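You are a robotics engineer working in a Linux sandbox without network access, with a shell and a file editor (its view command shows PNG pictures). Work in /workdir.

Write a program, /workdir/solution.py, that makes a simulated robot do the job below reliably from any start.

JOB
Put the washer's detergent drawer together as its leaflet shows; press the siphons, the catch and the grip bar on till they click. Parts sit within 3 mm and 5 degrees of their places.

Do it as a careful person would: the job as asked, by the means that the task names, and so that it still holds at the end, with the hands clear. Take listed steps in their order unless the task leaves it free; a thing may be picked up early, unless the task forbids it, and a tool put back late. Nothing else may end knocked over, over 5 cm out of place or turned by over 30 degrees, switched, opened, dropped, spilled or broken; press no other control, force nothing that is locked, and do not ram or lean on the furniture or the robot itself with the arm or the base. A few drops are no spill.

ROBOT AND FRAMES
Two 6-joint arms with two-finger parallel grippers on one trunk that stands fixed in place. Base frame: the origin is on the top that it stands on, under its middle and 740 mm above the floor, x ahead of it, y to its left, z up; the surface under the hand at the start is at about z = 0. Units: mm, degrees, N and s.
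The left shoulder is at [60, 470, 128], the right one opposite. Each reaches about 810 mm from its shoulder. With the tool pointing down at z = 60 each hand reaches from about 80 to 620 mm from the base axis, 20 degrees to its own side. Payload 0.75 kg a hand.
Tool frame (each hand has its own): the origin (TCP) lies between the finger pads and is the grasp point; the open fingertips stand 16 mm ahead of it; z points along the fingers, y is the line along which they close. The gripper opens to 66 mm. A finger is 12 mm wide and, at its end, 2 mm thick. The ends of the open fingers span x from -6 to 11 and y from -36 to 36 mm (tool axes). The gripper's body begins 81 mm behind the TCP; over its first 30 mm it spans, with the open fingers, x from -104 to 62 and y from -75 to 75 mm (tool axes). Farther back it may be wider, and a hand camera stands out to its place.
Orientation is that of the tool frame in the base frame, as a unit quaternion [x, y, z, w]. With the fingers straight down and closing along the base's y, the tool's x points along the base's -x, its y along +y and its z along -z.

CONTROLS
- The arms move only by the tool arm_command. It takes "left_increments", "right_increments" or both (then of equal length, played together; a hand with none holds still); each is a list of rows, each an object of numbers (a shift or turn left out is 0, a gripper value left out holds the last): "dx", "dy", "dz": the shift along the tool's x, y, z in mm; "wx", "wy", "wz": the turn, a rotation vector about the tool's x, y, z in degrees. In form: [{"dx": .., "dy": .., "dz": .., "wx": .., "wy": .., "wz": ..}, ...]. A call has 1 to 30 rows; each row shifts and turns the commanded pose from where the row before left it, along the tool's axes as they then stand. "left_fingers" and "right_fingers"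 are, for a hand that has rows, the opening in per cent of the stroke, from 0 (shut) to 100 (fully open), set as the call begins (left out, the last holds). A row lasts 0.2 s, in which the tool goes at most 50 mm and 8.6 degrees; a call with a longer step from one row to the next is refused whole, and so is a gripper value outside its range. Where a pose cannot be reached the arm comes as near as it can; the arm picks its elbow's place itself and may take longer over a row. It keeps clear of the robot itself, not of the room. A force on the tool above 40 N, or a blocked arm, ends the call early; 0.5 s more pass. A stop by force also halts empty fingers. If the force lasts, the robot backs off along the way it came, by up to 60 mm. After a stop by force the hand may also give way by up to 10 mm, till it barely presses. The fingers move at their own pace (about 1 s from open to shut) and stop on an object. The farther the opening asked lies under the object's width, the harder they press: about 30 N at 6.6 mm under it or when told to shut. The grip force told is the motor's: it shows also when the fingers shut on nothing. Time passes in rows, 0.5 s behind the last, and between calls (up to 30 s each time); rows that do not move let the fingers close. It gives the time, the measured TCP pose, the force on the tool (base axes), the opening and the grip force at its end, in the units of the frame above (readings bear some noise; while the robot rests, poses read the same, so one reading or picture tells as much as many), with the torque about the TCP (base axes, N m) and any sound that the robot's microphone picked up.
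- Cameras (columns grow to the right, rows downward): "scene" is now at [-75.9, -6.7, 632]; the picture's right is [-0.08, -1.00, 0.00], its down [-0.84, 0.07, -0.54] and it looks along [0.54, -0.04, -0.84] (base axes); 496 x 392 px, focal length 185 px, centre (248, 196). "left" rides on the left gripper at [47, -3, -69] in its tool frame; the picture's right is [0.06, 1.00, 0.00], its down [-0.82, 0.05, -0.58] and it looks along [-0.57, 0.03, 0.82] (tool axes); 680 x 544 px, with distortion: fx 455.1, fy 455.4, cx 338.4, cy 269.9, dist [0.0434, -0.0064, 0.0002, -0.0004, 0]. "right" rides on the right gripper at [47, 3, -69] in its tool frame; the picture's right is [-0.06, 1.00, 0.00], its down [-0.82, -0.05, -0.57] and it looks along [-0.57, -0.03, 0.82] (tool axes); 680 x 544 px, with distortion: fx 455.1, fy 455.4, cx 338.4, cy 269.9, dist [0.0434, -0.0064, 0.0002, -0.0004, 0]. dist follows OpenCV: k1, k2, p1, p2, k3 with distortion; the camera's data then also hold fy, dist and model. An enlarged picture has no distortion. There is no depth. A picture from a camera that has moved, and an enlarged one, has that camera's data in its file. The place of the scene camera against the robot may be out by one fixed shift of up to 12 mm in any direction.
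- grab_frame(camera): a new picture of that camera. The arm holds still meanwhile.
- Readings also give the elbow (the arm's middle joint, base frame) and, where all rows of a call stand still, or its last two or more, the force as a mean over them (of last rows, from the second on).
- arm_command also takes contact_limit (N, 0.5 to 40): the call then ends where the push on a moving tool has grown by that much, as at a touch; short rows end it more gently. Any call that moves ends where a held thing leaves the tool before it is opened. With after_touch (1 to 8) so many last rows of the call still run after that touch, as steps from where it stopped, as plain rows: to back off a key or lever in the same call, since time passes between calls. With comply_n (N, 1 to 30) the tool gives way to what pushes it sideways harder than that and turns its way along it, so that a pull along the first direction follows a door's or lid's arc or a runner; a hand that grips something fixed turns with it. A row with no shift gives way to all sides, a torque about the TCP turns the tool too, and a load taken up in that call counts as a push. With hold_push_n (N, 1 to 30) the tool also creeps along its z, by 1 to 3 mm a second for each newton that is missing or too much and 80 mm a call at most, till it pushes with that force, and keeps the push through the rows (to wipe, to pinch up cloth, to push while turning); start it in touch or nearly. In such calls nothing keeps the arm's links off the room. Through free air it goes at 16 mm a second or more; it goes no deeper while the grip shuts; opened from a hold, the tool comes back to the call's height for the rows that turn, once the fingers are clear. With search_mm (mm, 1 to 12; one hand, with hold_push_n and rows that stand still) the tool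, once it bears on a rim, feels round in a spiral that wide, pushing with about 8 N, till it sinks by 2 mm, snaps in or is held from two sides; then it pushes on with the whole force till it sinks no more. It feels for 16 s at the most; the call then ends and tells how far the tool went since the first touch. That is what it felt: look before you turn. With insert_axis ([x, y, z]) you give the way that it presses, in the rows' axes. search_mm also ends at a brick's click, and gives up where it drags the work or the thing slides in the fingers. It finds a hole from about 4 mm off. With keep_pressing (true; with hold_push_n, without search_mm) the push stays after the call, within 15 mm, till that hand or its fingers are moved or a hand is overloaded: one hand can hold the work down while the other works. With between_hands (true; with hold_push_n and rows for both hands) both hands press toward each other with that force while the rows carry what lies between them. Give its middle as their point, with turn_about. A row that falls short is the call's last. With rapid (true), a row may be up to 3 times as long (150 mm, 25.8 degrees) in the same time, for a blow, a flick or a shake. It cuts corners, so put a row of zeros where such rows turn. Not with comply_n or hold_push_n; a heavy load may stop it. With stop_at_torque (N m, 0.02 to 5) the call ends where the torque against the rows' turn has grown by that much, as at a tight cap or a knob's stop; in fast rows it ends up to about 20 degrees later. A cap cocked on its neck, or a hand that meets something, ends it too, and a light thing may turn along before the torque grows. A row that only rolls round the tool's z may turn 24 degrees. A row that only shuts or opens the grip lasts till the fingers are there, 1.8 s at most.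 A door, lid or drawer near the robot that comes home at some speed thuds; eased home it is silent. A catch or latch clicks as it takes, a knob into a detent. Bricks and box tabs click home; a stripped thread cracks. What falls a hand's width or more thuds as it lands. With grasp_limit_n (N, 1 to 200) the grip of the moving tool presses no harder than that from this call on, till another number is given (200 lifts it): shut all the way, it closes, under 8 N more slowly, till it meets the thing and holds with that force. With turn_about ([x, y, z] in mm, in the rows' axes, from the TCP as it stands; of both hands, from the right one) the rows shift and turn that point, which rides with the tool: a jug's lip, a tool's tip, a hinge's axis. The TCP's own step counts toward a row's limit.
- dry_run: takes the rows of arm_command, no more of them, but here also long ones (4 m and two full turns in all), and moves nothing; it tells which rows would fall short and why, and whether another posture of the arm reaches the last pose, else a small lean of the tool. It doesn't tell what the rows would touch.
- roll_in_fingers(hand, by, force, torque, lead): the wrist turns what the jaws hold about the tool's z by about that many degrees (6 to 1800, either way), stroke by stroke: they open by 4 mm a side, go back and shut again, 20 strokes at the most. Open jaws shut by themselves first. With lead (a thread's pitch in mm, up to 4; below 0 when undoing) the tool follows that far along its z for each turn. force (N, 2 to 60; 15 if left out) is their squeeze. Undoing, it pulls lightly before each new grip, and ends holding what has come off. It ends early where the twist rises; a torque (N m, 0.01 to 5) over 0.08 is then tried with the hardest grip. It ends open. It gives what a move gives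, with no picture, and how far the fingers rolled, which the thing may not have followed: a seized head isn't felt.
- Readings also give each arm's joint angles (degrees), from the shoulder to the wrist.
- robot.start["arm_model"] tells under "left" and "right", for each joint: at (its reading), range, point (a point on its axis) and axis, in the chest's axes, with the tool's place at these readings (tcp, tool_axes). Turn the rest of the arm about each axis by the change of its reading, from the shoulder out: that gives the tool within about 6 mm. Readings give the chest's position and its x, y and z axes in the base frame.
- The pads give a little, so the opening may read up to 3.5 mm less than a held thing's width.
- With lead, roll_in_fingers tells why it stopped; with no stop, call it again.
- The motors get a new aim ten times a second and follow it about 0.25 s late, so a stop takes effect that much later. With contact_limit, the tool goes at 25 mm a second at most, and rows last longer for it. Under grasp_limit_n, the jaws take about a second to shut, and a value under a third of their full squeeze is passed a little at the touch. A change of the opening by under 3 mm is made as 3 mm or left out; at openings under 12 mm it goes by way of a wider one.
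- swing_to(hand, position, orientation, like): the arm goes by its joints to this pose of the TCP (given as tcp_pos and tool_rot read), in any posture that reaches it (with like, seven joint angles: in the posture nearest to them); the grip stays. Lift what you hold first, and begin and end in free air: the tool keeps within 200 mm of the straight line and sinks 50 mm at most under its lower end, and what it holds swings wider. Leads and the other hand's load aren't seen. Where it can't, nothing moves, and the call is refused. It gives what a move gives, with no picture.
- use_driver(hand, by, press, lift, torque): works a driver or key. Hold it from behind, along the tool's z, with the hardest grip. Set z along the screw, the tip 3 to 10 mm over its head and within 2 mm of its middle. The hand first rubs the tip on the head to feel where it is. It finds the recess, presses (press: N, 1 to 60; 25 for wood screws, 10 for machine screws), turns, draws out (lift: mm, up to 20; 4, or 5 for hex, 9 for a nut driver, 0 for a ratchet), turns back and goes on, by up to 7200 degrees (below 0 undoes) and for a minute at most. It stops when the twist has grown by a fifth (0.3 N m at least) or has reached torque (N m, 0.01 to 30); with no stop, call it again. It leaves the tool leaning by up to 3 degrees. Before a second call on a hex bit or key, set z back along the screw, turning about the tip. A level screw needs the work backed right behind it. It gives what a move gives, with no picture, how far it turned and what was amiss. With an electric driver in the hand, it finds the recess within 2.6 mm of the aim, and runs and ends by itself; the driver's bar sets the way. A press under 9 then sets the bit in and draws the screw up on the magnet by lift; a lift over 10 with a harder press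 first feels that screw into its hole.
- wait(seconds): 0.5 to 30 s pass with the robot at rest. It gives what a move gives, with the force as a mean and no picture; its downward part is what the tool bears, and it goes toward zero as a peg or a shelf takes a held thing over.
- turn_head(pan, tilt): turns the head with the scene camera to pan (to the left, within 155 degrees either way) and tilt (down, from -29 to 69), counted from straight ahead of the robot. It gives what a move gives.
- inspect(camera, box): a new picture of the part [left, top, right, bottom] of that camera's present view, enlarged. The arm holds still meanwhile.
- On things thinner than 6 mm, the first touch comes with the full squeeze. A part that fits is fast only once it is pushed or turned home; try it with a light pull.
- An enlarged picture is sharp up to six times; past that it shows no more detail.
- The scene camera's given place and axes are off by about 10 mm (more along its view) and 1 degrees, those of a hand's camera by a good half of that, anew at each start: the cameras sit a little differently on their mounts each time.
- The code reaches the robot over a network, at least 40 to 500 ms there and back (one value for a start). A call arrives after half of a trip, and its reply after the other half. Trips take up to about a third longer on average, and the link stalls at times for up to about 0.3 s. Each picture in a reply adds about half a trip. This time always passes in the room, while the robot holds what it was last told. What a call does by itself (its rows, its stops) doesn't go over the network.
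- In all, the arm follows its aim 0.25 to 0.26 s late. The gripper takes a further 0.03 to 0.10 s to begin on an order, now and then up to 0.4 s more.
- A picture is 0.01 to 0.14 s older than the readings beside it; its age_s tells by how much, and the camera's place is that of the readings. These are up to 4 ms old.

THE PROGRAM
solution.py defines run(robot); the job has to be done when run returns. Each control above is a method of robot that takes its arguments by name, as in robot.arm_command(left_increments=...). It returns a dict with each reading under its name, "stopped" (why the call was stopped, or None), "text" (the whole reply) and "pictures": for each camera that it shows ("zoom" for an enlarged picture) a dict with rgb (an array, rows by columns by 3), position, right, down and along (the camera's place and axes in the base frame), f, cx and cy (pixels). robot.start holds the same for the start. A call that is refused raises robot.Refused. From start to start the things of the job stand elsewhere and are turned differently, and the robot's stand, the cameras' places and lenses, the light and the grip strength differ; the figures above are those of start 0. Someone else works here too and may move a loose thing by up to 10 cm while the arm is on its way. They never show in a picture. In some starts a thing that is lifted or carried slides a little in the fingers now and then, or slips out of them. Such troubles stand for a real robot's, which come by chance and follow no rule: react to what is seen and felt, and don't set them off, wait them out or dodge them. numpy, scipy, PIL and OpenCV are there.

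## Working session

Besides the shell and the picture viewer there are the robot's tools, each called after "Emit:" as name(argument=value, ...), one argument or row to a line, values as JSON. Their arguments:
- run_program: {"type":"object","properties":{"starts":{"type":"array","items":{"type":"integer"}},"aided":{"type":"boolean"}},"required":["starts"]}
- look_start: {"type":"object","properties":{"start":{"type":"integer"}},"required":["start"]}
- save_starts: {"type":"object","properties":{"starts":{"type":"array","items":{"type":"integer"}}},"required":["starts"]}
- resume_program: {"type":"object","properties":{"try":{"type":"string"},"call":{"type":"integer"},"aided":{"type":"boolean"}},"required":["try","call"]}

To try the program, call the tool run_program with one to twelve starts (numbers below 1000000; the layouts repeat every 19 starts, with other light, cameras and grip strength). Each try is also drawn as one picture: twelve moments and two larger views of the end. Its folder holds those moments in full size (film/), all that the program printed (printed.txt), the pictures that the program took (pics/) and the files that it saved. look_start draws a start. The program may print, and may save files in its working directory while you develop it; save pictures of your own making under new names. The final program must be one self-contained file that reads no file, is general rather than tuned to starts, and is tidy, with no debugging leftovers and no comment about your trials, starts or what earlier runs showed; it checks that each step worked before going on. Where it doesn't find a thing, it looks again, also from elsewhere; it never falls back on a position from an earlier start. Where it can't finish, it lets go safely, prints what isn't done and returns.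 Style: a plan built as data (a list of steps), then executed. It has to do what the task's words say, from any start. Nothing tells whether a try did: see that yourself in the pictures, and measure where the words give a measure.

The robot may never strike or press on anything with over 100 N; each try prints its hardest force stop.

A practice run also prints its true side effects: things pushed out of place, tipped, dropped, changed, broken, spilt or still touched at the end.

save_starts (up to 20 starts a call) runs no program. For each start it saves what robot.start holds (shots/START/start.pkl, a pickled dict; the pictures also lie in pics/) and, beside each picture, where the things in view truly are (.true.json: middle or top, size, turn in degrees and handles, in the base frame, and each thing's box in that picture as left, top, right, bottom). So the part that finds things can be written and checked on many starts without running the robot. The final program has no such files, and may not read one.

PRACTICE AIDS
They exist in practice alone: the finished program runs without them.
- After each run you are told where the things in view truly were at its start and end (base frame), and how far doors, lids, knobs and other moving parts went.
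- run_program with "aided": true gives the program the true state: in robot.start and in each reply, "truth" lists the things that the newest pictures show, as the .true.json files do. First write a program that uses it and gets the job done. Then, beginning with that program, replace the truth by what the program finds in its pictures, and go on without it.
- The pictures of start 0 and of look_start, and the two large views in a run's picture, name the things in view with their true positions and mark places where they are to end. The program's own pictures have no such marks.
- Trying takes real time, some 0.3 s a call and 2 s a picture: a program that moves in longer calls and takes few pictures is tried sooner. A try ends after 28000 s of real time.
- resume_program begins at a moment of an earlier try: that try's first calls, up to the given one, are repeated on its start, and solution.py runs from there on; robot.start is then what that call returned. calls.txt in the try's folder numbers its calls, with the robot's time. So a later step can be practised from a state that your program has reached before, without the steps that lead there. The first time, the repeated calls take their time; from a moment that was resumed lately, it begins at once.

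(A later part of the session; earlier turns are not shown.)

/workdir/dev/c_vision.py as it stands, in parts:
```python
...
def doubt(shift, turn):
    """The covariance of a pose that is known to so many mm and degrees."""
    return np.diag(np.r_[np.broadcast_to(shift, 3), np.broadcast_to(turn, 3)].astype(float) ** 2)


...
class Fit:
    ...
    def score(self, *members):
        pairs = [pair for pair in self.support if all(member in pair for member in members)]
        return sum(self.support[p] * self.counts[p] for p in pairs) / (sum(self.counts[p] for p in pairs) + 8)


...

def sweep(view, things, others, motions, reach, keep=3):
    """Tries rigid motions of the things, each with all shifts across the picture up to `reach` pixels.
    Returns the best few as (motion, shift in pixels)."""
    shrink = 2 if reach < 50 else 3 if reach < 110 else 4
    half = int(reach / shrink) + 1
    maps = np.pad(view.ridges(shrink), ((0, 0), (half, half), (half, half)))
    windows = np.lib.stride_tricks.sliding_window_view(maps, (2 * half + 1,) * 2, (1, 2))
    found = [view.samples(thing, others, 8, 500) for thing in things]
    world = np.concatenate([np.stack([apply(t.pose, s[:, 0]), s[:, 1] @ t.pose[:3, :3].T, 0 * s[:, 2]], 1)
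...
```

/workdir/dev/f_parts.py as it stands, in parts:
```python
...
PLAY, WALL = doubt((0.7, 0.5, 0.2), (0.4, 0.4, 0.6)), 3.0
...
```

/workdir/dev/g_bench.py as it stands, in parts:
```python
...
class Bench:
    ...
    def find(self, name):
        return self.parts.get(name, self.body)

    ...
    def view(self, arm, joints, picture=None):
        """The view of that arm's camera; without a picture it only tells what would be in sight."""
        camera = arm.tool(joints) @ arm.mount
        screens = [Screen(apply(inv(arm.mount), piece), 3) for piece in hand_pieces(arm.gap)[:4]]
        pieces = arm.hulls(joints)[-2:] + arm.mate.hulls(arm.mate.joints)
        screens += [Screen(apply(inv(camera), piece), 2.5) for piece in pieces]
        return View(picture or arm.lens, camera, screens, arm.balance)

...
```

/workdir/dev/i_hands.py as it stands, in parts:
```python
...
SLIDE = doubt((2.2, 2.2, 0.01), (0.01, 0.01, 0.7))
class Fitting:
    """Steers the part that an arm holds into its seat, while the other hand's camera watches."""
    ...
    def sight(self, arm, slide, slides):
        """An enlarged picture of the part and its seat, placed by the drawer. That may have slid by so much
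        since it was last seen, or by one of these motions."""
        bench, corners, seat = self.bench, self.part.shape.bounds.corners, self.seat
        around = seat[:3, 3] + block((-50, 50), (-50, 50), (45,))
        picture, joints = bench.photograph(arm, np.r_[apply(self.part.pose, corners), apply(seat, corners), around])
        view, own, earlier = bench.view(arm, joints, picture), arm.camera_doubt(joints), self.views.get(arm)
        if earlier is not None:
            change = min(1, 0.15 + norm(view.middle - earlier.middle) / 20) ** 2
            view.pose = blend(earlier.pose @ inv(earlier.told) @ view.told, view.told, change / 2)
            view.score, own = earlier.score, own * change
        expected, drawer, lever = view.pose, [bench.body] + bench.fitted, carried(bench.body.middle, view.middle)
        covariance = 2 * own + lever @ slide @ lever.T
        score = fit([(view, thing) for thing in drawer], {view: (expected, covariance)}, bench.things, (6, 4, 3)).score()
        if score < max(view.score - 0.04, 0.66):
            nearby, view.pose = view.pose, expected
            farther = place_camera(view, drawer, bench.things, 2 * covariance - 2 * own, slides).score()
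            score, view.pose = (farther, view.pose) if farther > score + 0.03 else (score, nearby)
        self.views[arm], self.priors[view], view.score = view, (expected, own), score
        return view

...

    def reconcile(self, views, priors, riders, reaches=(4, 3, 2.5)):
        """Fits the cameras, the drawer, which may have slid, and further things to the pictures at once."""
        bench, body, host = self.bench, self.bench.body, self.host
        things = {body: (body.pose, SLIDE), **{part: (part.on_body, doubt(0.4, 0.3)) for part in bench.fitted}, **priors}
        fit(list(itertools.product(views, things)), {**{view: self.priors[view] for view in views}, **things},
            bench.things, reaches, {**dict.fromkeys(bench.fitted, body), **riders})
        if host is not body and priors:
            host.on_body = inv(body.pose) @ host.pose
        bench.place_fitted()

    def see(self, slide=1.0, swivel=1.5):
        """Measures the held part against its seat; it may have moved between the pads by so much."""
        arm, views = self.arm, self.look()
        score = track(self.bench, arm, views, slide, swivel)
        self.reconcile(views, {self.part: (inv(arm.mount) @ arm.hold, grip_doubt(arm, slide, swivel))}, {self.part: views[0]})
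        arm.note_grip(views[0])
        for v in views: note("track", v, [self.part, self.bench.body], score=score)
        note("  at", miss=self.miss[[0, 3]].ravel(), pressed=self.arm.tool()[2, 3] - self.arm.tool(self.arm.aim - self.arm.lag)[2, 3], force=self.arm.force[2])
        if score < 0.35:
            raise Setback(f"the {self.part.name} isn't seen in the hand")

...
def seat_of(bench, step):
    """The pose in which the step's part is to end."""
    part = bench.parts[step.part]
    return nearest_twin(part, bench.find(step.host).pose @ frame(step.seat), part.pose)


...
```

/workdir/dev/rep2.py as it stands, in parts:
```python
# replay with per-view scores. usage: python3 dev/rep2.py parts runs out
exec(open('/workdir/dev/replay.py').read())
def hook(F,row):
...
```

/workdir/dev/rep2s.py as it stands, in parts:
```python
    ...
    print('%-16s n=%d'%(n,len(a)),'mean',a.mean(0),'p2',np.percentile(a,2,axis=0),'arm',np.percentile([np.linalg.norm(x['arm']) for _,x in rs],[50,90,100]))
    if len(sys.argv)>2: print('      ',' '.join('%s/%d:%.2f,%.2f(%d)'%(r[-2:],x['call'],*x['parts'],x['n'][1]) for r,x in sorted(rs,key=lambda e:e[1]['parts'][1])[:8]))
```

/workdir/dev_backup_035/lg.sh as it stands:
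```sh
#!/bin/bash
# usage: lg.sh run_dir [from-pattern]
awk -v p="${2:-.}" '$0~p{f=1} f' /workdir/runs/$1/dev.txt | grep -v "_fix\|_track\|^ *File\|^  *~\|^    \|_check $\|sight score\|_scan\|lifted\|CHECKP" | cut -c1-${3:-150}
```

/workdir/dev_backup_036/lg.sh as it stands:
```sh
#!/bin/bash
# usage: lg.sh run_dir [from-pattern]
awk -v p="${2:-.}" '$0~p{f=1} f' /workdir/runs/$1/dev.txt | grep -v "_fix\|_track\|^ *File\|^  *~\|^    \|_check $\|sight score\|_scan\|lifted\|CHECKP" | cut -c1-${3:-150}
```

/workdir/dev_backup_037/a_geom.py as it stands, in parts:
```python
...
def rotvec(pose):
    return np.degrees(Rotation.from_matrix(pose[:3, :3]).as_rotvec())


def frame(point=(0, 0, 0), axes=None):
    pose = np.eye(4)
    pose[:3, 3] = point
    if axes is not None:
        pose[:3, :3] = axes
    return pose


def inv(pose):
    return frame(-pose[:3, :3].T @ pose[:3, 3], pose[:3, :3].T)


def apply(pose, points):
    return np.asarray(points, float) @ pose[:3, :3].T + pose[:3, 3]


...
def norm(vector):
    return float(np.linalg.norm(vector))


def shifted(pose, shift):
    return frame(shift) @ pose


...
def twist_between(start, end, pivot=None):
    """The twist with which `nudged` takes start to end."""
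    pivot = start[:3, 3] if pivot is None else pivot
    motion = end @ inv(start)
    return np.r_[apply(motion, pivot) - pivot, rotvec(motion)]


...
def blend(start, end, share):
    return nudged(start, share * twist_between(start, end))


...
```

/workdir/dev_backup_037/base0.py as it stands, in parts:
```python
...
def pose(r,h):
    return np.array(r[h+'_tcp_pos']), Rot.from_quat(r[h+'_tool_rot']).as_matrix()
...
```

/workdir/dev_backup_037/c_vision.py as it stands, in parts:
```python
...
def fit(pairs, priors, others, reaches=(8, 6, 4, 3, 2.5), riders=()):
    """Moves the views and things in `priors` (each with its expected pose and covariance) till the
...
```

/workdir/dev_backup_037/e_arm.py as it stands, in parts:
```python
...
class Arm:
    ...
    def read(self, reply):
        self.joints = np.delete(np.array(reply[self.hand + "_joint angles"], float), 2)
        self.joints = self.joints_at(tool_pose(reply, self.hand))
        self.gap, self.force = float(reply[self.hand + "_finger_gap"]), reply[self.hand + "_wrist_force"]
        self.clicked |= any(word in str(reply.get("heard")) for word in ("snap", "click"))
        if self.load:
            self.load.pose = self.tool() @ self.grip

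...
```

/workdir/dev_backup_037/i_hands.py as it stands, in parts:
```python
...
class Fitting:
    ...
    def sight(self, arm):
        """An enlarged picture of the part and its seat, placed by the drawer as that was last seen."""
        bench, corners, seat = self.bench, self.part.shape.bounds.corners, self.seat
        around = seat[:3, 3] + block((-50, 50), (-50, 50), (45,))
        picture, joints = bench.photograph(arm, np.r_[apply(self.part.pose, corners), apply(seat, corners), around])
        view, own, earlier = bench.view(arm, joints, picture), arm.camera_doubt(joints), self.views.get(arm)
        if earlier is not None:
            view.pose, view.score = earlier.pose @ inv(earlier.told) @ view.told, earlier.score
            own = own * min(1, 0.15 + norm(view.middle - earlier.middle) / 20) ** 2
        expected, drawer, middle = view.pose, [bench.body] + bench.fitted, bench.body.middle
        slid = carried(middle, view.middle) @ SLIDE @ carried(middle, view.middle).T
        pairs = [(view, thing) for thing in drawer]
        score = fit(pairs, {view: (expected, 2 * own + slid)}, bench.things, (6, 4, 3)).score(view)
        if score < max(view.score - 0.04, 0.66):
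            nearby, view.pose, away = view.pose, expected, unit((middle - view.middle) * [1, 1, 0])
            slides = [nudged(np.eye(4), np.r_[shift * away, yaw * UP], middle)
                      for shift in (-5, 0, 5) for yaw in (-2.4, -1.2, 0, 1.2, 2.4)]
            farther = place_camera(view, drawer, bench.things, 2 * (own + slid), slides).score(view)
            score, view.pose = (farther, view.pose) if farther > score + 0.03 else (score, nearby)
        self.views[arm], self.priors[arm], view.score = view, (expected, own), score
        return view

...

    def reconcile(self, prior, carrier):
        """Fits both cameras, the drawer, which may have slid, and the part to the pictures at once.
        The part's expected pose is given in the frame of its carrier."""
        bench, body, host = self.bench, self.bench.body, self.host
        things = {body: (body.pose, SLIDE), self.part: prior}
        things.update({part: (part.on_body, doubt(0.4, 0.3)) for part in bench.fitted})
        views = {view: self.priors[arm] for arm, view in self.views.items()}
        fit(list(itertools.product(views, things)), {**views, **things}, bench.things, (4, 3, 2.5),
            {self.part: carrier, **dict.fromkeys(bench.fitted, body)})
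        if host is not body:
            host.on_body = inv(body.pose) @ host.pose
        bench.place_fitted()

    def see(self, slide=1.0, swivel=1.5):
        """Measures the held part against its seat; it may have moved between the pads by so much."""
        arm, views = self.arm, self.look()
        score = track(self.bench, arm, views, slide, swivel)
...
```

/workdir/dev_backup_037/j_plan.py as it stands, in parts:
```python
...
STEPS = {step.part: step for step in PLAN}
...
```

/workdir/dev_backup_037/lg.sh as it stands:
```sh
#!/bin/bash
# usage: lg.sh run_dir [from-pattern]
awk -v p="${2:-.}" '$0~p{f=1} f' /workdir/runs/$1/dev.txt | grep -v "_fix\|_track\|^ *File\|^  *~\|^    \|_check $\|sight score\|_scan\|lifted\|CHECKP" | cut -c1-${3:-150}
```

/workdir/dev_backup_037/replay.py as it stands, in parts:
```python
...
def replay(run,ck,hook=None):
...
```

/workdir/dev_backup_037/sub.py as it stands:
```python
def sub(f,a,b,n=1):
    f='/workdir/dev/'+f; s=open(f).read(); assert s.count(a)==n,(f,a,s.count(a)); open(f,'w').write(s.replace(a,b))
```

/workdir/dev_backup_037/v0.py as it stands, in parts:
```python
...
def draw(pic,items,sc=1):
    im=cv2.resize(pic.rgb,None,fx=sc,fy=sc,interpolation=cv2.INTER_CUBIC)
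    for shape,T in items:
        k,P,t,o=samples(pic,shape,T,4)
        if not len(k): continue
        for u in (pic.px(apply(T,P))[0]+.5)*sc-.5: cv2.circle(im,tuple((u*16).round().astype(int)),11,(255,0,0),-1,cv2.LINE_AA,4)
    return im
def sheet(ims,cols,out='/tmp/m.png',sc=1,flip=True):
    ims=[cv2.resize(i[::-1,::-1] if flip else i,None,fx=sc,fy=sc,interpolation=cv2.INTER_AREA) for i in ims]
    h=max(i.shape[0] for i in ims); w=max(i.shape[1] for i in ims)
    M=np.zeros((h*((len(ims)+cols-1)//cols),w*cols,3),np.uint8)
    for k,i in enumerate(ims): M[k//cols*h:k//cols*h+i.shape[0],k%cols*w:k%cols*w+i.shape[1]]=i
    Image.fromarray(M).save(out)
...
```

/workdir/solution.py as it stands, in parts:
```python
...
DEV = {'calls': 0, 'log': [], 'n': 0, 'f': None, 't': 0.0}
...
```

```bash
cd /workdir; cat > dev/rep2d.py <<'E'
# differences between two replays
import pickle,numpy as np,sys
np.set_printoptions(precision=1,suppress=True,linewidth=200)
A,B=(pickle.load(open(f,'rb')) for f in sys.argv[1:3]); A={r[3]:r for r in A}
for b in B:
    a=A.get(b[3])
    if a is None: continue
    d=[np.abs(x['miss']-y['miss']).max() for x,y in zip(a[2],b[2])]
    if d and max(d)>float(sys.argv[3]):
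        print(b[0],b[1])
        for x,y,e in zip(a[2],b[2],d):
            if e>float(sys.argv[3])/2: print('  ',x['call'],'held' if x['held'] else 'free',*('h%.0f %s p%.2f %.2f b%.2f %.2f T%.2f %s |'%(z['height'],z['miss'][:,:2].mean(0),*z['parts'],*z['bodies'],z['total'],z['arm']) for z in (x,y)))
E
python3 dev/rep2d.py /tmp/A.pkl /tmp/B.pkl 1.6
```

```text
036_start57 bleach cup
   256 held h54 [-0.7 -0.7] p0.83 0.43 b0.79 0.77 T0.71 [ 0.1 -1.4 -0.8] | h54 [-0.3 -2.4] p0.84 0.77 b0.75 0.77 T0.80 [-0.1  0.  -1. ] |
   259 held h45 [2.  4.4] p0.84 0.44 b0.76 0.81 T0.73 [-0.3 -1.8 -0.4] | h45 [1.9 1.8] p0.83 0.79 b0.75 0.82 T0.83 [-0.2  0.3 -0.6] |
   262 held h19 [-0.2  7.8] p0.83 0.30 b0.78 0.83 T0.71 [-0.5 -7.3 -0.9] | h19 [-0.1 -0.2] p0.84 0.83 b0.78 0.84 T0.83 [-0.5 -0.2 -0.8] |
   265 held h12 [ 1.1 10.7] p0.81 0.33 b0.80 0.88 T0.74 [-0.5 -7.6 -0.7] | h12 [1. 2.] p0.83 0.84 b0.79 0.88 T0.84 [-0.3  0.1 -0.8] |
   268 held h8 [0.1 5.4] p0.47 0.58 b0.68 0.82 T0.68 [-0.5 -7.  -0.5] | h10 [-1.2 -1.8] p0.77 0.82 b0.79 0.89 T0.83 [-0.4  0.3 -0.5] |
   271 held h1 [4.8 8.9] p0.31 0.63 b0.71 0.87 T0.73 [ 0.1 -8.1 -0.8] | h6 [-0.7 -0.1] p0.79 0.80 b0.80 0.87 T0.82 [ 0.2 -0.  -0.7] |
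   274 held h-4 [ 6.7 11.3] p0.34 0.44 b0.72 0.85 T0.71 [ 0.3 -9.9 -1.4] | h2 [-0.1 -0.3] p0.80 0.78 b0.81 0.87 T0.82 [ 0.2 -0.1 -0.5] |
   277 held h-7 [ 5.9 10.6] p0.34 0.59 b0.69 0.85 T0.73 [  0.3 -10.4  -1.5] | h-0 [-1.  -0.5] p0.78 0.73 b0.81 0.87 T0.82 [ 0.1 -0.1 -0.5] |
036_start58 liquid flap
   125 held h4 [-1.3  0.1] p0.79 0.73 b0.29 0.66 T0.45 [ 0.5 -1.2 -0. ] | h2 [-1.1 -2.7] p0.76 0.73 b0.18 0.62 T0.43 [ 0.7  0.7 -0.5] |
   128 held h-2 [-1.   0.6] p0.75 0.56 b0.28 0.64 T0.42 [ 0.5 -1.5  0. ] | h-3 [-1.  -4.1] p0.72 0.65 b0.06 0.54 T0.38 [ 0.8  1.1 -0.3] |
   135 free h1 [-1.2  0.7] p0.88 0.76 b0.81 0.75 T0.66 [ 0.8 -1.3 -0.4] | h-1 [-0.5 -2.1] p0.85 0.76 b0.76 0.67 T0.63 [ 1.1 -0.5 -1.5] |
036_start58 long divider
   77 held h3 [-0.1 -1. ] p0.70 0.66 b0.34 0.85 T0.72 [ 0.4 -0.5  0. ] | h-0 [ 0.1 -0.8] p0.55 0.71 b0.36 0.85 T0.72 [ 0.6 -0.7  0.1] |
036_start60 short divider
   153 held h59 [-3.8  0.7] p0.71 0.85 b0.61 0.77 T0.76 [-2.1 -1.5 -0. ] | h58 [-3.2 -0.6] p0.77 0.90 b0.63 0.77 T0.78 [-0.6 -0.6 -1.1] |
   157 held h55 [0.2 1.6] p0.75 0.86 b0.65 0.73 T0.76 [-2.  -1.5  0.3] | h54 [0.8 0.4] p0.82 0.89 b0.69 0.73 T0.79 [-0.4 -0.6 -0.8] |
   160 held h49 [-1.1  1.7] p0.78 0.85 b0.63 0.77 T0.78 [-2.  -1.4  0.2] | h48 [-0.7  0.7] p0.81 0.89 b0.65 0.75 T0.79 [-0.5 -0.6 -1. ] |
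   163 held h48 [-0.5 -0.4] p0.71 0.86 b0.64 0.74 T0.76 [-2.  -1.4  0.3] | h47 [-0.1 -1.3] p0.81 0.88 b0.67 0.73 T0.77 [-0.5 -0.6 -0.9] |
   166 held h50 [-0.8  2.2] p0.75 0.87 b0.61 0.72 T0.76 [-1.9 -1.4  0.4] | h50 [-0.3  1.3] p0.79 0.89 b0.65 0.72 T0.77 [-0.4 -0.6 -0.9] |
   169 held h45 [-0.2  0.4] p0.73 0.87 b0.64 0.74 T0.76 [-2.3 -1.3  0.4] | h45 [ 0.1 -0.3] p0.81 0.89 b0.67 0.74 T0.78 [-0.7 -0.7 -1. ] |
   172 held h45 [-1.4  1.5] p0.74 0.87 b0.63 0.78 T0.78 [-2.1 -1.1  0.4] | h44 [-1.   0.7] p0.73 0.88 b0.66 0.77 T0.79 [-0.5 -0.4 -0.9] |
   175 held h43 [-1.4  0.9] p0.69 0.85 b0.63 0.74 T0.76 [-2.2 -1.3  0.4] | h42 [-1.1  0.1] p0.74 0.85 b0.66 0.73 T0.78 [-0.5 -0.6 -0.9] |
   178 held h37 [-0.2 -0.1] p0.71 0.80 b0.63 0.75 T0.70 [-2.1 -1.3  0.7] | h37 [-0.  -0.6] p0.75 0.82 b0.68 0.74 T0.71 [-0.3 -0.7 -0.7] |
036_start61 long divider
   88 held h5 [4.2 1.1] p0.57 0.70 b0.35 0.82 T0.66 [-0.8  0.8  1.2] | h0 [ 3.  -0.8] p0.60 0.69 b0.40 0.82 T0.68 [0.2 0.1 0.4] |
   91 held h2 [4.  0.2] p0.57 0.80 b0.31 0.82 T0.69 [-0.5  0.5  1. ] | h2 [ 3.1 -0.6] p0.57 0.72 b0.37 0.82 T0.68 [ 0.2 -0.   0.5] |
   94 held h-1 [ 2.9 -1.3] p0.59 0.76 b0.36 0.78 T0.67 [0.1 0.5 0.8] | h0 [ 3.3 -0.5] p0.55 0.77 b0.37 0.80 T0.68 [0.4 0.  0.5] |
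   97 held h-0 [ 3.1 -0.5] p0.63 0.73 b0.37 0.79 T0.68 [0.1 0.4 0.9] | h0 [ 3.2 -0.1] p0.67 0.75 b0.38 0.79 T0.69 [ 0.3 -0.1  0.6] |
036_start62 liquid flap
   112 held h63 [-1.2  0.6] p0.31 0.73 b0.72 0.82 T0.78 [-0.  0. -0.] | h64 [-1.6  1.3] p0.36 0.71 b0.72 0.81 T0.77 [ 0. -0. -0.] |
   125 held h48 [-0.1 -0.1] p0.35 0.72 b0.76 0.79 T0.78 [-0.2  0.  -0.1] | h51 [-1.   2.2] p0.68 0.62 b0.76 0.77 T0.78 [-0.1 -0.1 -0.1] |
036_start64 release catch
   458 held h5 [-1.6  0.3] p0.80 0.11 b0.86 0.93 T0.71 [-0.2  0.1  0.6] | h6 [0.4 0.4] p0.47 0.18 b0.85 0.93 T0.72 [-0.2  0.1  0.4] |
036_start66 liquid flap
   104 held h65 [0.  1.5] p0.55 0.84 b0.69 0.82 T0.78 [-0.4 -0.1  0.2] | h66 [0.7 3. ] p0.80 0.74 b0.69 0.81 T0.80 [-0.3 -0.   0.2] |
   117 held h3 [-0.7  0.6] p0.39 0.72 b0.18 0.84 T0.68 [-0.5 -0.6 -0.5] | h3 [-0.6  2.4] p0.80 0.56 b0.20 0.83 T0.71 [-0.5 -0.9  0.1] |
```

```bash
cd /workdir; cat > dev/show.py <<'E'
# show replayed looks: python3 dev/show.py 036_start58:liquid_flap:125,128 ...
exec(open('/workdir/dev/replay.py').read())
ims=[];labs=[]
for a in sys.argv[1:]:
    run,part,calls=a.split(':'); calls=[int(c) for c in calls.split(',')]
    cks=sorted(glob.glob(f'/workdir/runs/{run}/ck_held_{part}_*'),key=lambda f:int(f.split('_')[-1][:-4]))
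    ck=[f for f in cks if int(f.split('_')[-1][:-4])<calls[0]][-1]
    def hook(F,row):
        if row['call'] in calls:
            print(run,row['call'],row['off'],[v.score for v in F.views.values()],F.bench.body.pose[:3,3],rotvec(F.bench.body.pose))
            for v in (F.views[F.arm],F.views[F.arm.mate]): ims.append(draw(v,[F.part,F.bench.body]+F.bench.fitted,1,F.bench.things)); labs.append('%s %d'%(run[-2:],row['call']))
    replay(run,ck,hook)
n=2 if len(ims)<=4 else 4
sheet(ims,n,sc=1 if n==2 else .56,labels=labs)
E
python3 dev/show.py 036_start58:liquid_flap:125,128; dev/lg.sh 036_start58 "STEP liquid" 170 | head -32
```

```text
036_start58 125 [ 0.81  2.68  2.03 -0.02 -0.47 -0.03] [0.7030943216573778, 0.7252181531189964] [ 3.05 -4.14 11.  ] [ 0.01  0.01 -0.04]
036_start58 128 [ 0.76  4.23 -3.45 -0.22 -0.59 -0.19] [0.6896925524348473, 0.7209473056453458] [ 3.23 -5.26 11.  ] [ 0.02  0.01 -0.03]
[88 191s] STEP liquid flap
[91 200s] v049_locate score=0.73 moved=[-0.11 0.03 -0.33 0.21 -0.22 -0.11] at=[-70.0 310.0 40.0]
[93 206s] v051_locate score=0.68 moved=[-0.22 0.51 0.03 -0.08 0.29 0.07] at=[-70.1 310.0 39.7]
[93 206s] plan part=liquid flap hand=left final=True leans=(19.86 20.00) width=3 joints=[59.8 29.9 78.9 -16.2 64.7 -109.9]
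[96 214s] v053_pregrasp score=0.86 all=0.86 colour=0.93 n=127 moved=[0.33 -0.49 -0.10 -0.03 0.01 0.03] arm=[0.56 0.62 -0.18]
[100 222s] gripped gap=2.20 width=3 miss=[-0.35 -0.60 -1.06 0.38 0.19 -0.13] after=[-0.13 -0.20 -0.77 0.36 0.21 -0.05]
[110 253s] tracked moved=[-0.29 0.24 0.77 -0.03 -0.47 -0.48]
[110 253s]   at miss=[0.29 2.23 -63.9 0.28 2.41 -64.0] pressed=-4.99 force=1.20
[114 257s] tracked moved=[-0.11 0.13 0.12 -0.12 0.16 -0.23]
[114 257s]   at miss=[0.08 0.41 -51.6 0.08 0.49 -51.4] pressed=9.43 force=2.20
[117 263s] tracked moved=[0.07 0.07 0.38 -0.11 -0.22 -0.12]
[117 263s]   at miss=[0.56 -0.64 -46.2 0.57 -0.88 -45.9] pressed=7.56 force=0.30
[120 270s] tracked moved=[-0.08 0.05 0.15 -0.23 -0.10 -0.14]
[120 270s]   at miss=[0.34 0.22 -42.5 0.34 0.13 -42.6] pressed=7.71 force=3.00
[123 277s] tracked moved=[0.07 0.07 0.23 -0.18 0.11 -0.14]
[123 277s]   at miss=[0.01 -0.46 -37.7 -0.00 -0.15 -37.5] pressed=5.96 force=3.40
[126 282s] widetrack score=0.61 before=0.60 moved=[-0.61 0.11 1.36 0.10 1.80 -0.04]
[126 282s] tracked moved=[-0.53 0.16 1.24 0.11 1.42 -0.15]
[126 282s]   at miss=[-1.13 0.17 -4.56 -1.13 0.18 -4.39] pressed=11.43 force=5.00
[129 285s] tracked moved=[0.45 -0.05 0.50 -0.43 -0.40 0.00]
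[129 285s]   at miss=[-1.40 0.72 0.44 -1.40 0.78 -0.10] pressed=12.10 force=11.20
[136 295s] v068_check score=0.75 loose=-0.06 off=[1.20 -0.87 0.60 0.19 -0.03 -0.20]
[136 295s] STEP short divider
[139 301s] v071_locate score=0.80 moved=[-0.54 0.35 -1.09 -0.12 -0.37 0.13] at=[-130.0 310.0 40.0]
[141 308s] v073_locate score=0.84 moved=[0.76 -0.11 1.25 0.19 0.67 -0.05] at=[-130.5 310.4 38.9]
[141 308s] plan part=short divider hand=left final=True leans=(39.93 39.99) width=3 joints=[70.2 44.7 59.7 -37.9 69.0 -93.5]
[146 324s] v075_pregrasp score=0.86 all=0.89 colour=0.85 n=158 moved=[-0.23 -0.28 0.04 -0.04 -0.08 0.04] arm=[0.51 0.89 0.06]
[151 334s] gripped gap=2.00 width=3 miss=[0.81 -0.63 -0.27 0.13 -0.23 -0.05] after=[0.59 -0.64 0.79 -0.07 -0.05 -0.03]
[161 365s] tracked moved=[-0.51 0.18 0.59 -0.09 -0.02 -0.86]
[161 365s]   at miss=[0.79 2.91 -63.1 0.76 3.74 -62.9] pressed=2.47 force=1.40
[165 370s] tracked moved=[0.04 0.56 -0.67 0.15 0.11 -0.25]
[165 370s]   at miss=[0.78 -0.17 -51.9 0.81 -0.66 -51.7] pressed=7.23 force=2.40
```

View /tmp/m.png

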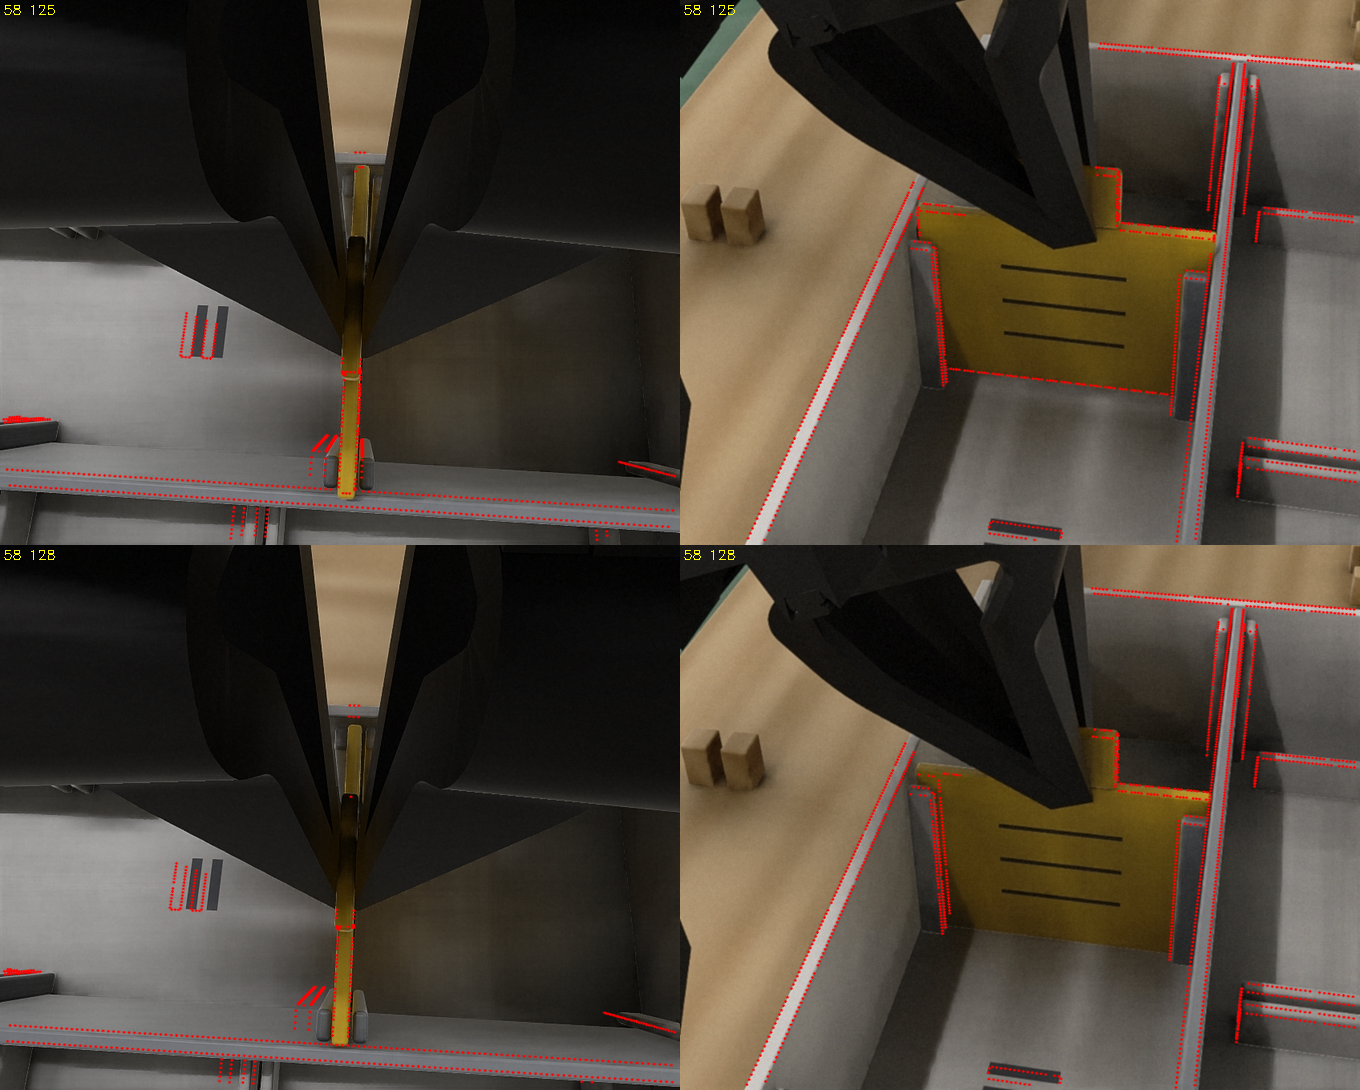

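```bash
cd /workdir; cat > /tmp/x.py <<'E'
exec(open('/workdir/dev/replay.py').read())
run=sys.argv[1]; ck=sorted(glob.glob(f'/workdir/runs/{run}/ck_held_{sys.argv[2]}*'))[0]
_pc=place_camera
def place_camera(view,*a):
    e=view.pose; r=_pc(view,*a); print('   wide %.2f'%r.score(view),twist_between(e,view.pose,DEV['bench'].body.middle)); return r
_sight=Fitting.sight
def sight(s,arm,*a):
    v=_sight(s,arm,*a); print('  sight',arm.hand,'%.2f'%v.score,twist_between(v.told,v.pose,s.part.middle)); return v
Fitting.sight=sight
_rec=Fitting.reconcile
def rec(s,vs,*a):
    _rec(s,vs,*a); b=s.bench
    p=s.part.pose; ts=[s.part,b.body]+b.fitted
    r=fit(list(itertools.product(vs,ts)),{s.part:(p,doubt(1e-4,1e-4))},b.things,(2.5,))
    for v in vs: print('     after',twist_between(v.told,v.pose,s.part.middle),['%.2f(%d)'%(r.score(v,t),r.counts.get((v,t),0)) for t in ts])
    print('     body',s.bench.body.pose[:2,3],rotvec(s.bench.body.pose)[2])
Fitting.reconcile=rec
def hook(F,row): print(row['call'],row['miss'][:,:2].mean(0),row['height'],[twist_between(frame(STEPS[p.name].seat),p.on_body,apply(p.on_body,p.shape.middle)) for p in F.bench.fitted][:1])
replay(run,ck,hook)
E
python3 /tmp/x.py 036_start58 liquid_flap
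```

```text
   wide 0.76 [-1.54  1.06 -0.82 -0.06  0.12  0.02]
  sight right 0.76 [-1.39  1.12 -0.79 -0.06  0.12  0.02]
     after [-0.48  0.05 -0.81 -0.11  0.04  0.03] ['0.10(166)', '0.68(352)', '0.81(158)']
     body [ 3.5  -3.14] -0.07437812794477126
   wide 0.70 [ 1.42 -1.49 -0.   -0.31  0.08 -0.04]
  sight left 0.70 [ 1.55 -1.08 -0.18 -0.31  0.08 -0.04]
     after [ 0.84 -0.72 -0.06 -0.27 -0.09  0.01] ['0.89(112)', '0.43(176)', '0.82(254)']
     after [-0.94 -0.1  -0.37 -0.17  0.04  0.05] ['0.80(169)', '0.71(338)', '0.81(156)']
     body [ 2.84 -2.76] -0.1359609001504478
109 [0.3  2.29] 64.02846015235876 [array([-0.15,  0.29, -0.13,  0.05, -0.32,  0.  ])]
  sight right 0.74 [-1.14  0.23 -0.78 -0.17  0.   -0.03]
     after [-0.92 -0.18 -0.55 -0.19  0.03  0.05] ['0.65(176)', '0.70(329)', '0.80(159)']
     body [ 2.97 -2.9 ] -0.12414089852989856
  sight left 0.67 [ 0.98 -1.1  -0.26 -0.27  0.05 -0.09]
     after [ 0.82 -0.67 -0.08 -0.27 -0.03 -0.04] ['0.90(112)', '0.37(155)', '0.83(243)']
     after [-0.96 -0.15 -0.35 -0.18  0.03  0.06] ['0.82(176)', '0.69(325)', '0.80(163)']
     body [ 2.84 -2.55] -0.13252928100655936
113 [0.06 0.44] 51.56570410123072 [array([-0.15,  0.29, -0.13,  0.05, -0.32,  0.  ])]
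  sight right 0.73 [-0.95  0.16 -0.48 -0.19  0.06  0.03]
     after [-0.96 -0.21 -0.5  -0.19  0.03  0.06] ['0.76(179)', '0.69(324)', '0.77(175)']
     body [ 2.89 -2.93] -0.11451316853780483
  sight left 0.68 [ 0.95 -1.13 -0.18 -0.29  0.02 -0.08]
     after [ 0.77 -0.78 -0.11 -0.26 -0.02 -0.06] ['0.88(109)', '0.43(144)', '0.81(238)']
     after [-0.99 -0.15 -0.32 -0.18  0.03  0.06] ['0.84(180)', '0.69(323)', '0.77(173)']
     body [ 2.78 -2.57] -0.12500206845266845
116 [ 0.56 -0.73] 46.213014094262405 [array([-0.15,  0.29, -0.13,  0.05, -0.32,  0.  ])]
  sight right 0.75 [-0.91  0.34 -0.6  -0.2   0.05  0.01]
     after [-0.98 -0.23 -0.52 -0.2   0.04  0.06] ['0.73(167)', '0.71(342)', '0.78(176)']
     body [ 2.72 -3.  ] -0.10206713197142177
  sight left 0.68 [ 0.71 -1.14 -0.27 -0.26  0.02 -0.08]
     after [ 0.67 -0.85 -0.2  -0.27 -0.01 -0.06] ['0.88(104)', '0.42(131)', '0.82(225)']
     after [-0.96 -0.18 -0.43 -0.19  0.03  0.06] ['0.84(171)', '0.71(339)', '0.77(177)']
     body [ 2.7  -2.75] -0.12975992918455764
119 [0.34 0.23] 42.59800428320263 [array([-0.15,  0.29, -0.13,  0.05, -0.32,  0.  ])]
  sight right 0.74 [-1.03  0.36 -0.78 -0.2   0.04  0.  ]
     after [-0.95 -0.25 -0.59 -0.21  0.03  0.06] ['0.79(164)', '0.69(339)', '0.72(176)']
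     body [ 2.73 -3.07] -0.07464174006858493
  sight left 0.72 [ 0.68 -1.1  -0.21 -0.31 -0.   -0.05]
     after [ 0.8  -0.79 -0.1  -0.27 -0.01 -0.04] ['0.90(95)', '0.45(127)', '0.73(221)']
     after [-1.   -0.23 -0.43 -0.2   0.03  0.06] ['0.83(164)', '0.68(340)', '0.67(172)']
     body [ 2.6  -2.75] -0.07748689295320854
122 [-0.02 -0.28] 37.71677806339694 [array([-0.15,  0.29, -0.13,  0.05, -0.32,  0.  ])]
   wide 0.70 [-1.24  4.72 -2.1  -0.17 -0.06 -0.02]
  sight right 0.70 [-2.24  4.43 -2.67 -0.36 -0.03  0.05]
     after [-0.97 -0.6  -1.19 -0.27  0.02  0.07] ['0.19(96)', '0.52(366)', '0.34(194)']
     body [ 3.23 -5.13] -0.22669295610736356
  sight left 0.72 [ 0.14 -0.12 -0.12 -0.11 -0.   -0.28]
     after [ 0.69  0.53 -0.57 -0.22  0.03 -0.11] ['0.75(56)', '0.18(60)', '0.16(228)']
     after [-1.   -0.54 -0.89 -0.23  0.03  0.07] ['0.72(92)', '0.62(376)', '0.11(196)']
     body [ 3.07 -4.22] -0.042070152446878326
125 [-1.55 -2.62] 2.355948250534457 [array([-0.15,  0.29, -0.13,  0.05, -0.32,  0.  ])]
   wide 0.69 [-0.72  3.28 -1.46 -0.13 -0.05  0.01]
  sight right 0.69 [-1.72  2.74 -2.47 -0.36 -0.02  0.07]
     after [-0.97 -0.75 -1.44 -0.28  0.02  0.07] ['0.51(50)', '0.51(369)', '0.56(199)']
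     body [ 3.37 -5.86] -0.19795820026089303
  sight left 0.71 [ 0.6   1.42 -0.88 -0.17  0.01 -0.24]
     after [ 0.81  0.99 -0.4  -0.17  0.03 -0.08] ['0.74(40)', '0.05(60)', '0.14(198)']
     after [-0.99 -0.82 -1.25 -0.26  0.02  0.07] ['0.65(45)', '0.54(391)', '0.25(200)']
     body [ 3.25 -5.42] -0.03139638326060886
128 [-1.04 -4.15] -3.0452497278924575 [array([-0.15,  0.29, -0.13,  0.05, -0.32,  0.  ])]
  sight right 0.72 [-1.4   0.86 -2.28 -0.31 -0.01  0.09]
     after [-0.96 -0.96 -1.67 -0.29  0.02  0.07] ['0.41(91)', '0.62(472)', '0.67(204)']
     body [ 3.37 -6.2 ] -0.12550339602466073
   wide 0.63 [ 1.04 -1.87 -0.67 -0.03 -0.18 -0.1 ]
  sight left 0.63 [ 1.51 -1.32 -0.98 -0.11 -0.17 -0.14]
     after [ 1.17 -0.57 -1.41 -0.08 -0.22  0.06] ['0.86(73)', '0.76(198)', '0.31(102)']
     after [-0.96 -0.76 -1.28 -0.25  0.02  0.06] ['0.76(96)', '0.67(448)', '0.29(201)']
     body [ 3.2 -5.2] -0.0029001482142634147
135 [-0.53 -2.01] -1.4237643998171592 [array([-0.15,  0.29, -0.13,  0.05, -0.32,  0.  ])]
```

```bash
cd /workdir; cp dev/i_hands.py /tmp/i_hands_B.py; cp /tmp/i_hands_old.py dev/i_hands.py; cat > /tmp/e.py <<'E'
exec(open('/workdir/dev/sub.py').read())
sub('i_hands.py','''            view.pose, view.score = earlier.pose @ inv(earlier.told) @ view.told, earlier.score
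            own = own * min(1, 0.15 + norm(view.middle - earlier.middle) / 20) ** 2
''','''            change = min(1, 0.15 + norm(view.middle - earlier.middle) / 20) ** 2
            view.pose = blend(earlier.pose @ inv(earlier.told) @ view.told, view.told, change / 2)
            view.score, own = earlier.score, own * change
''')
s=open('/workdir/dev/i_hands.py').read()
a=s.index('    def reconcile('); b=s.index('    def see(self')
new='''    def reconcile(self, prior, carrier):
        """Fits both cameras, the drawer, which may have slid, and the parts to the pictures at once.
        The part's expected pose is given in the frame of its carrier."""
        bench, body = self.bench, self.bench.body
        hosts = {part: bench.find(STEPS[part.name].host) for part in bench.fitted}
        things = {part: (inv(host.pose) @ seat_of(bench, STEPS[part.name]), PLAY) for part, host in hosts.items()}
        things.update({body: (body.pose, SLIDE), self.part: prior})
        views = {view: self.priors[arm] for arm, view in self.views.items()}
        held = [self.part] * (carrier is not body)
        groups = [([thing for thing in things if thing not in held], (1.5, 3.5)), ([self.views[self.arm]] + held, (1.5, 3.5))]
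        fit_widely(list(itertools.product(views, things)), {**views, **things}, bench.things,
                   {self.part: carrier, **hosts}, groups + [([part], (1.0,)) for part in hosts])
        for part in hosts:
            part.on_body = inv(body.pose) @ part.pose

'''
open('/workdir/dev/i_hands.py','w').write(s[:a]+new+s[b:])
sub('c_vision.py','''def sweep(view,''','''def fit_widely(pairs, priors, others, riders, groups):
    """Like `fit`. Where the pictures bear out a group of views and things poorly, it tries again with that
    group shifted to all sides by each of its distances."""
    def attempt(poses):
        for item, pose in poses.items():
            item.pose = pose
        return fit(pairs, priors, others, (5, 4, 3), riders), {item: item.pose for item in priors}

    best, poses = attempt({})
    pairs = list(best.support)
    for group, distances in groups:
        for distance, way in itertools.product(distances, (Y, -Y, X, -X)):
            across = [pair for pair in best.support if (pair[0] in group) != (pair[1] in group)]
            if any(best.support[pair] < 0.6 and best.counts[pair] > 50 for pair in across):
                DEV['hops']=DEV.get('hops',0)+1
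                trial = attempt({item: shifted(pose, distance * way * (item in group)) for item, pose in poses.items()})
                if trial[0].score() > best.score() + 0.01:
                    best, poses = trial
    for item, pose in poses.items():
        item.pose = pose


def sweep(view,''')
E
python3 /tmp/e.py; time python3 /tmp/x.py 036_start58 liquid_flap;  python3 /tmp/x.py 036_start57 bleach_cup | grep '^[0-9]'
```

```text
   wide 0.71 [ 0.41 -0.44 -0.03 -0.25  0.11  0.  ]
  sight left 0.70 [ 0.54 -0.1  -0.16 -0.26  0.1  -0.  ]
   wide 0.76 [-1.54  1.06 -0.82 -0.06  0.12  0.02]
  sight right 0.76 [-1.39  1.12 -0.79 -0.06  0.12  0.02]Traceback (most recent call last):
  File "/tmp/x.py", line 19, in <module>
    replay(run,ck,hook)
    ~~~~~~^^^^^^^^^^^^^
  File "<string>", line 28, in replay
  File "all", line 2128, in measure
  File "all", line 2105, in see
  File "/tmp/x.py", line 14, in rec
    r=fit(list(itertools.product(vs,ts)),{s.part:(p,doubt(1e-4,1e-4))},b.things,(2.5,))
  File "all", line 614, in fit
AttributeError: 'numpy.ndarray' object has no attribute 'samples'

real	0m2.052s
user	0m2.124s
sys	0m0.064s
Traceback (most recent call last):
  File "/tmp/x.py", line 19, in <module>
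    replay(run,ck,hook)
    ~~~~~~^^^^^^^^^^^^^
  File "<string>", line 28, in replay
  File "all", line 2128, in measure
  File "all", line 2105, in see
  File "/tmp/x.py", line 14, in rec
    r=fit(list(itertools.product(vs,ts)),{s.part:(p,doubt(1e-4,1e-4))},b.things,(2.5,))
  File "all", line 614, in fit
AttributeError: 'numpy.ndarray' object has no attribute 'samples'
```

```bash
cd /workdir; sed -i 's/def rec(s,vs,\*a):/def rec(s,*a):/; s/    _rec(s,vs,\*a); b=s.bench/    t0=time.time(); DEV["hops"]=0; _rec(s,*a); b=s.bench; vs=list(s.views.values()); print("     hops",DEV["hops"],"%.1fs"%(time.time()-t0))/' /tmp/x.py; time python3 /tmp/x.py 036_start58 liquid_flap;  python3 /tmp/x.py 036_start57 bleach_cup | grep '^[0-9]\|hops'
```

```text
   wide 0.71 [ 0.41 -0.44 -0.03 -0.25  0.11  0.  ]
  sight left 0.70 [ 0.54 -0.1  -0.16 -0.26  0.1  -0.  ]
   wide 0.76 [-1.54  1.06 -0.82 -0.06  0.12  0.02]
  sight right 0.76 [-1.39  1.12 -0.79 -0.06  0.12  0.02]
     hops 16 0.8s
     after [ 0.7  -0.61  0.05 -0.24 -0.08  0.02] ['0.88(112)', '0.43(173)', '0.85(255)']
     after [-1.08  0.05 -0.3  -0.2   0.05  0.06] ['0.80(169)', '0.70(343)', '0.83(156)']
     body [ 2.64 -2.59] -0.1650191700749354
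109 [0.26 2.36] 64.08356500892127 [array([ 0.14,  0.23, -0.04,  0.19, -0.47,  0.18])]
  sight left 0.67 [ 0.79 -0.92 -0.4  -0.27 -0.    0.03]
  sight right 0.73 [-1.24  0.14 -0.54 -0.22  0.02  0.06]
     hops 16 0.8s
     after [ 0.72 -0.56  0.   -0.24 -0.04  0.01] ['0.90(112)', '0.37(151)', '0.82(243)']
     after [-1.1  -0.01 -0.27 -0.2   0.04  0.06] ['0.83(175)', '0.68(331)', '0.80(164)']
     body [ 2.65 -2.37] -0.1418309373819345
113 [0.02 0.51] 51.68433242032618 [array([ 0.08,  0.29, -0.02,  0.22, -0.34,  0.16])]
  sight left 0.70 [ 0.86 -0.68 -0.14 -0.26  0.01  0.02]
  sight right 0.72 [-1.2   0.45 -0.56 -0.22  0.03  0.02]
     hops 16 0.8s
     after [ 0.82 -0.68  0.13 -0.23 -0.05  0.03] ['0.89(105)', '0.41(138)', '0.82(238)']
     after [-1.12 -0.01 -0.29 -0.21  0.04  0.06] ['0.84(179)', '0.67(326)', '0.78(172)']
     body [ 2.62 -2.44] -0.13115146431594846
116 [ 0.55 -0.7 ] 46.31818359111179 [array([ 0.14,  0.45, -0.04,  0.25, -0.28,  0.17])]
  sight left 0.68 [ 0.85 -0.73 -0.25 -0.22  0.01  0.03]
  sight right 0.74 [-1.04  0.36 -0.51 -0.23  0.04  0.03]
     hops 16 0.8s
     after [ 0.71 -0.73  0.04 -0.23 -0.05  0.04] ['0.90(104)', '0.40(125)', '0.81(239)']
     after [-1.05 -0.04 -0.37 -0.21  0.04  0.05] ['0.83(172)', '0.68(348)', '0.79(176)']
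     body [ 2.56 -2.58] -0.13821359079882808
119 [0.32 0.31] 42.683824786644706 [array([ 0.13,  0.7 ,  0.01,  0.22, -0.24,  0.19])]
  sight left 0.72 [ 0.77 -0.77 -0.21 -0.25 -0.04  0.05]
  sight right 0.72 [-1.14  0.43 -0.7  -0.22  0.05  0.03]
     hops 16 0.8s
     after [ 0.78 -0.7   0.02 -0.23 -0.11 -0.  ] ['0.89(98)', '0.46(110)', '0.82(227)']
     after [-1.13 -0.09 -0.37 -0.22  0.06  0.06] ['0.81(171)', '0.71(329)', '0.80(183)']
     body [ 2.42 -2.64] -0.11383631620819114
122 [-0.02 -0.25] 37.84118561956109 [array([ 0.25,  0.1 , -0.05,  0.24, -0.02,  0.16])]
  sight left 0.79 [-0.18 -0.83 -0.77 -0.29 -0.07 -0.09]
  sight right 0.73 [-1.97  1.04 -1.19 -0.18 -0.01  0.14]
     hops 16 0.8s
     after [ 0.52 -0.77 -0.05 -0.16 -0.01 -0.13] ['0.83(60)', '0.23(65)', '0.90(234)']
     after [-1.16 -0.18 -0.26 -0.21  0.05  0.07] ['0.75(93)', '0.65(351)', '0.93(200)']
     body [ 2.62 -2.7 ] -0.1159799855820759
125 [-1.45  0.14] 4.344223303935925 [array([0.75, 0.12, 0.05, 0.21, 0.19, 0.09])]
   wide 0.76 [ 0.07 -0.09  0.5  -0.01  0.03 -0.  ]
  sight left 0.75 [ 0.56 -0.8   0.49 -0.15  0.01 -0.12]
  sight right 0.77 [-1.07 -0.15 -0.11 -0.23  0.05  0.04]
     hops 16 0.7s
     after [ 0.52 -1.05  0.25 -0.18 -0.   -0.12] ['0.77(52)', '0.23(59)', '0.88(226)']
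     after [-1.14 -0.11 -0.3  -0.21  0.04  0.06] ['0.69(53)', '0.66(346)', '0.93(203)']
     body [ 2.69 -2.89] -0.08472236269395783
128 [-1.59  0.57] 0.05594812053512754 [array([0.61, 0.04, 0.  , 0.16, 0.2 , 0.07])]
   wide 0.76 [ 0.54 -0.4  -0.64 -0.28  0.06  0.02]
  sight left 0.76 [ 0.8  -0.89 -0.68 -0.37  0.06 -0.04]
  sight right 0.82 [-1.   -0.24 -0.33 -0.22  0.03  0.04]
     hops 20 0.9s
     after [ 0.63 -0.9  -0.76 -0.22  0.08 -0.05] ['0.89(104)', '0.80(209)', '0.51(102)']
     after [-1.14 -0.12 -0.33 -0.21  0.04  0.06] ['0.78(97)', '0.76(432)', '0.93(204)']
     body [ 2.58 -2.75] -0.04909300281873134
135 [-1.13  0.69] 0.10964999821849197 [array([ 0.6 , -0.3 ,  0.  ,  0.26,  0.19,  0.04])]
     hops 0 0.1s
252 [0.57 1.75] 58.979607949874485 [array([ 0.16,  0.  , -0.02,  0.01, -0.01,  0.03])]
     hops 0 0.1s
256 [-0.63 -2.49] 54.16616344442548 [array([ 0.05,  0.  , -0.01,  0.01, -0.02,  0.02])]
     hops 0 0.1s
259 [1.6  1.81] 45.27711702681206 [array([-0.31, -0.  ,  0.03,  0.03, -0.07,  0.05])]
     hops 0 0.1s
262 [-0.2  -0.03] 19.51841422873234 [array([ 0.1 ,  0.  , -0.01, -0.01,  0.01, -0.01])]
     hops 0 0.1s
265 [0.95 2.18] 12.180983066151319 [array([-0.12, -0.  ,  0.01,  0.  , -0.02,  0.01])]
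     hops 0 0.1s
268 [-1.14 -1.57] 10.409303721675176 [array([-0.13, -0.22, -0.01,  0.01, -0.04, -0.07])]
     hops 0 0.1s
271 [-0.65  0.26] 5.612156640569205 [array([-0.08,  0.  ,  0.  , -0.01, -0.07, -0.03])]
     hops 0 0.1s
274 [-0.1  -0.02] 1.767238406241777 [array([ 0.08,  0.  , -0.01,  0.16, -0.04,  0.24])]
     hops 0 0.1s
277 [-0.98 -0.35] -0.23058712725912223 [array([ 0.09, -0.29,  0.03,  0.11, -0.05,  0.25])]
     hops 0 0.1s
284 [-1.12 -0.67] -0.07270910349830295 [array([-0.22,  0.  , -0.09, -0.19, -0.08,  0.27])]
real	0m10.818s
user	0m10.933s
sys	0m0.146s
```

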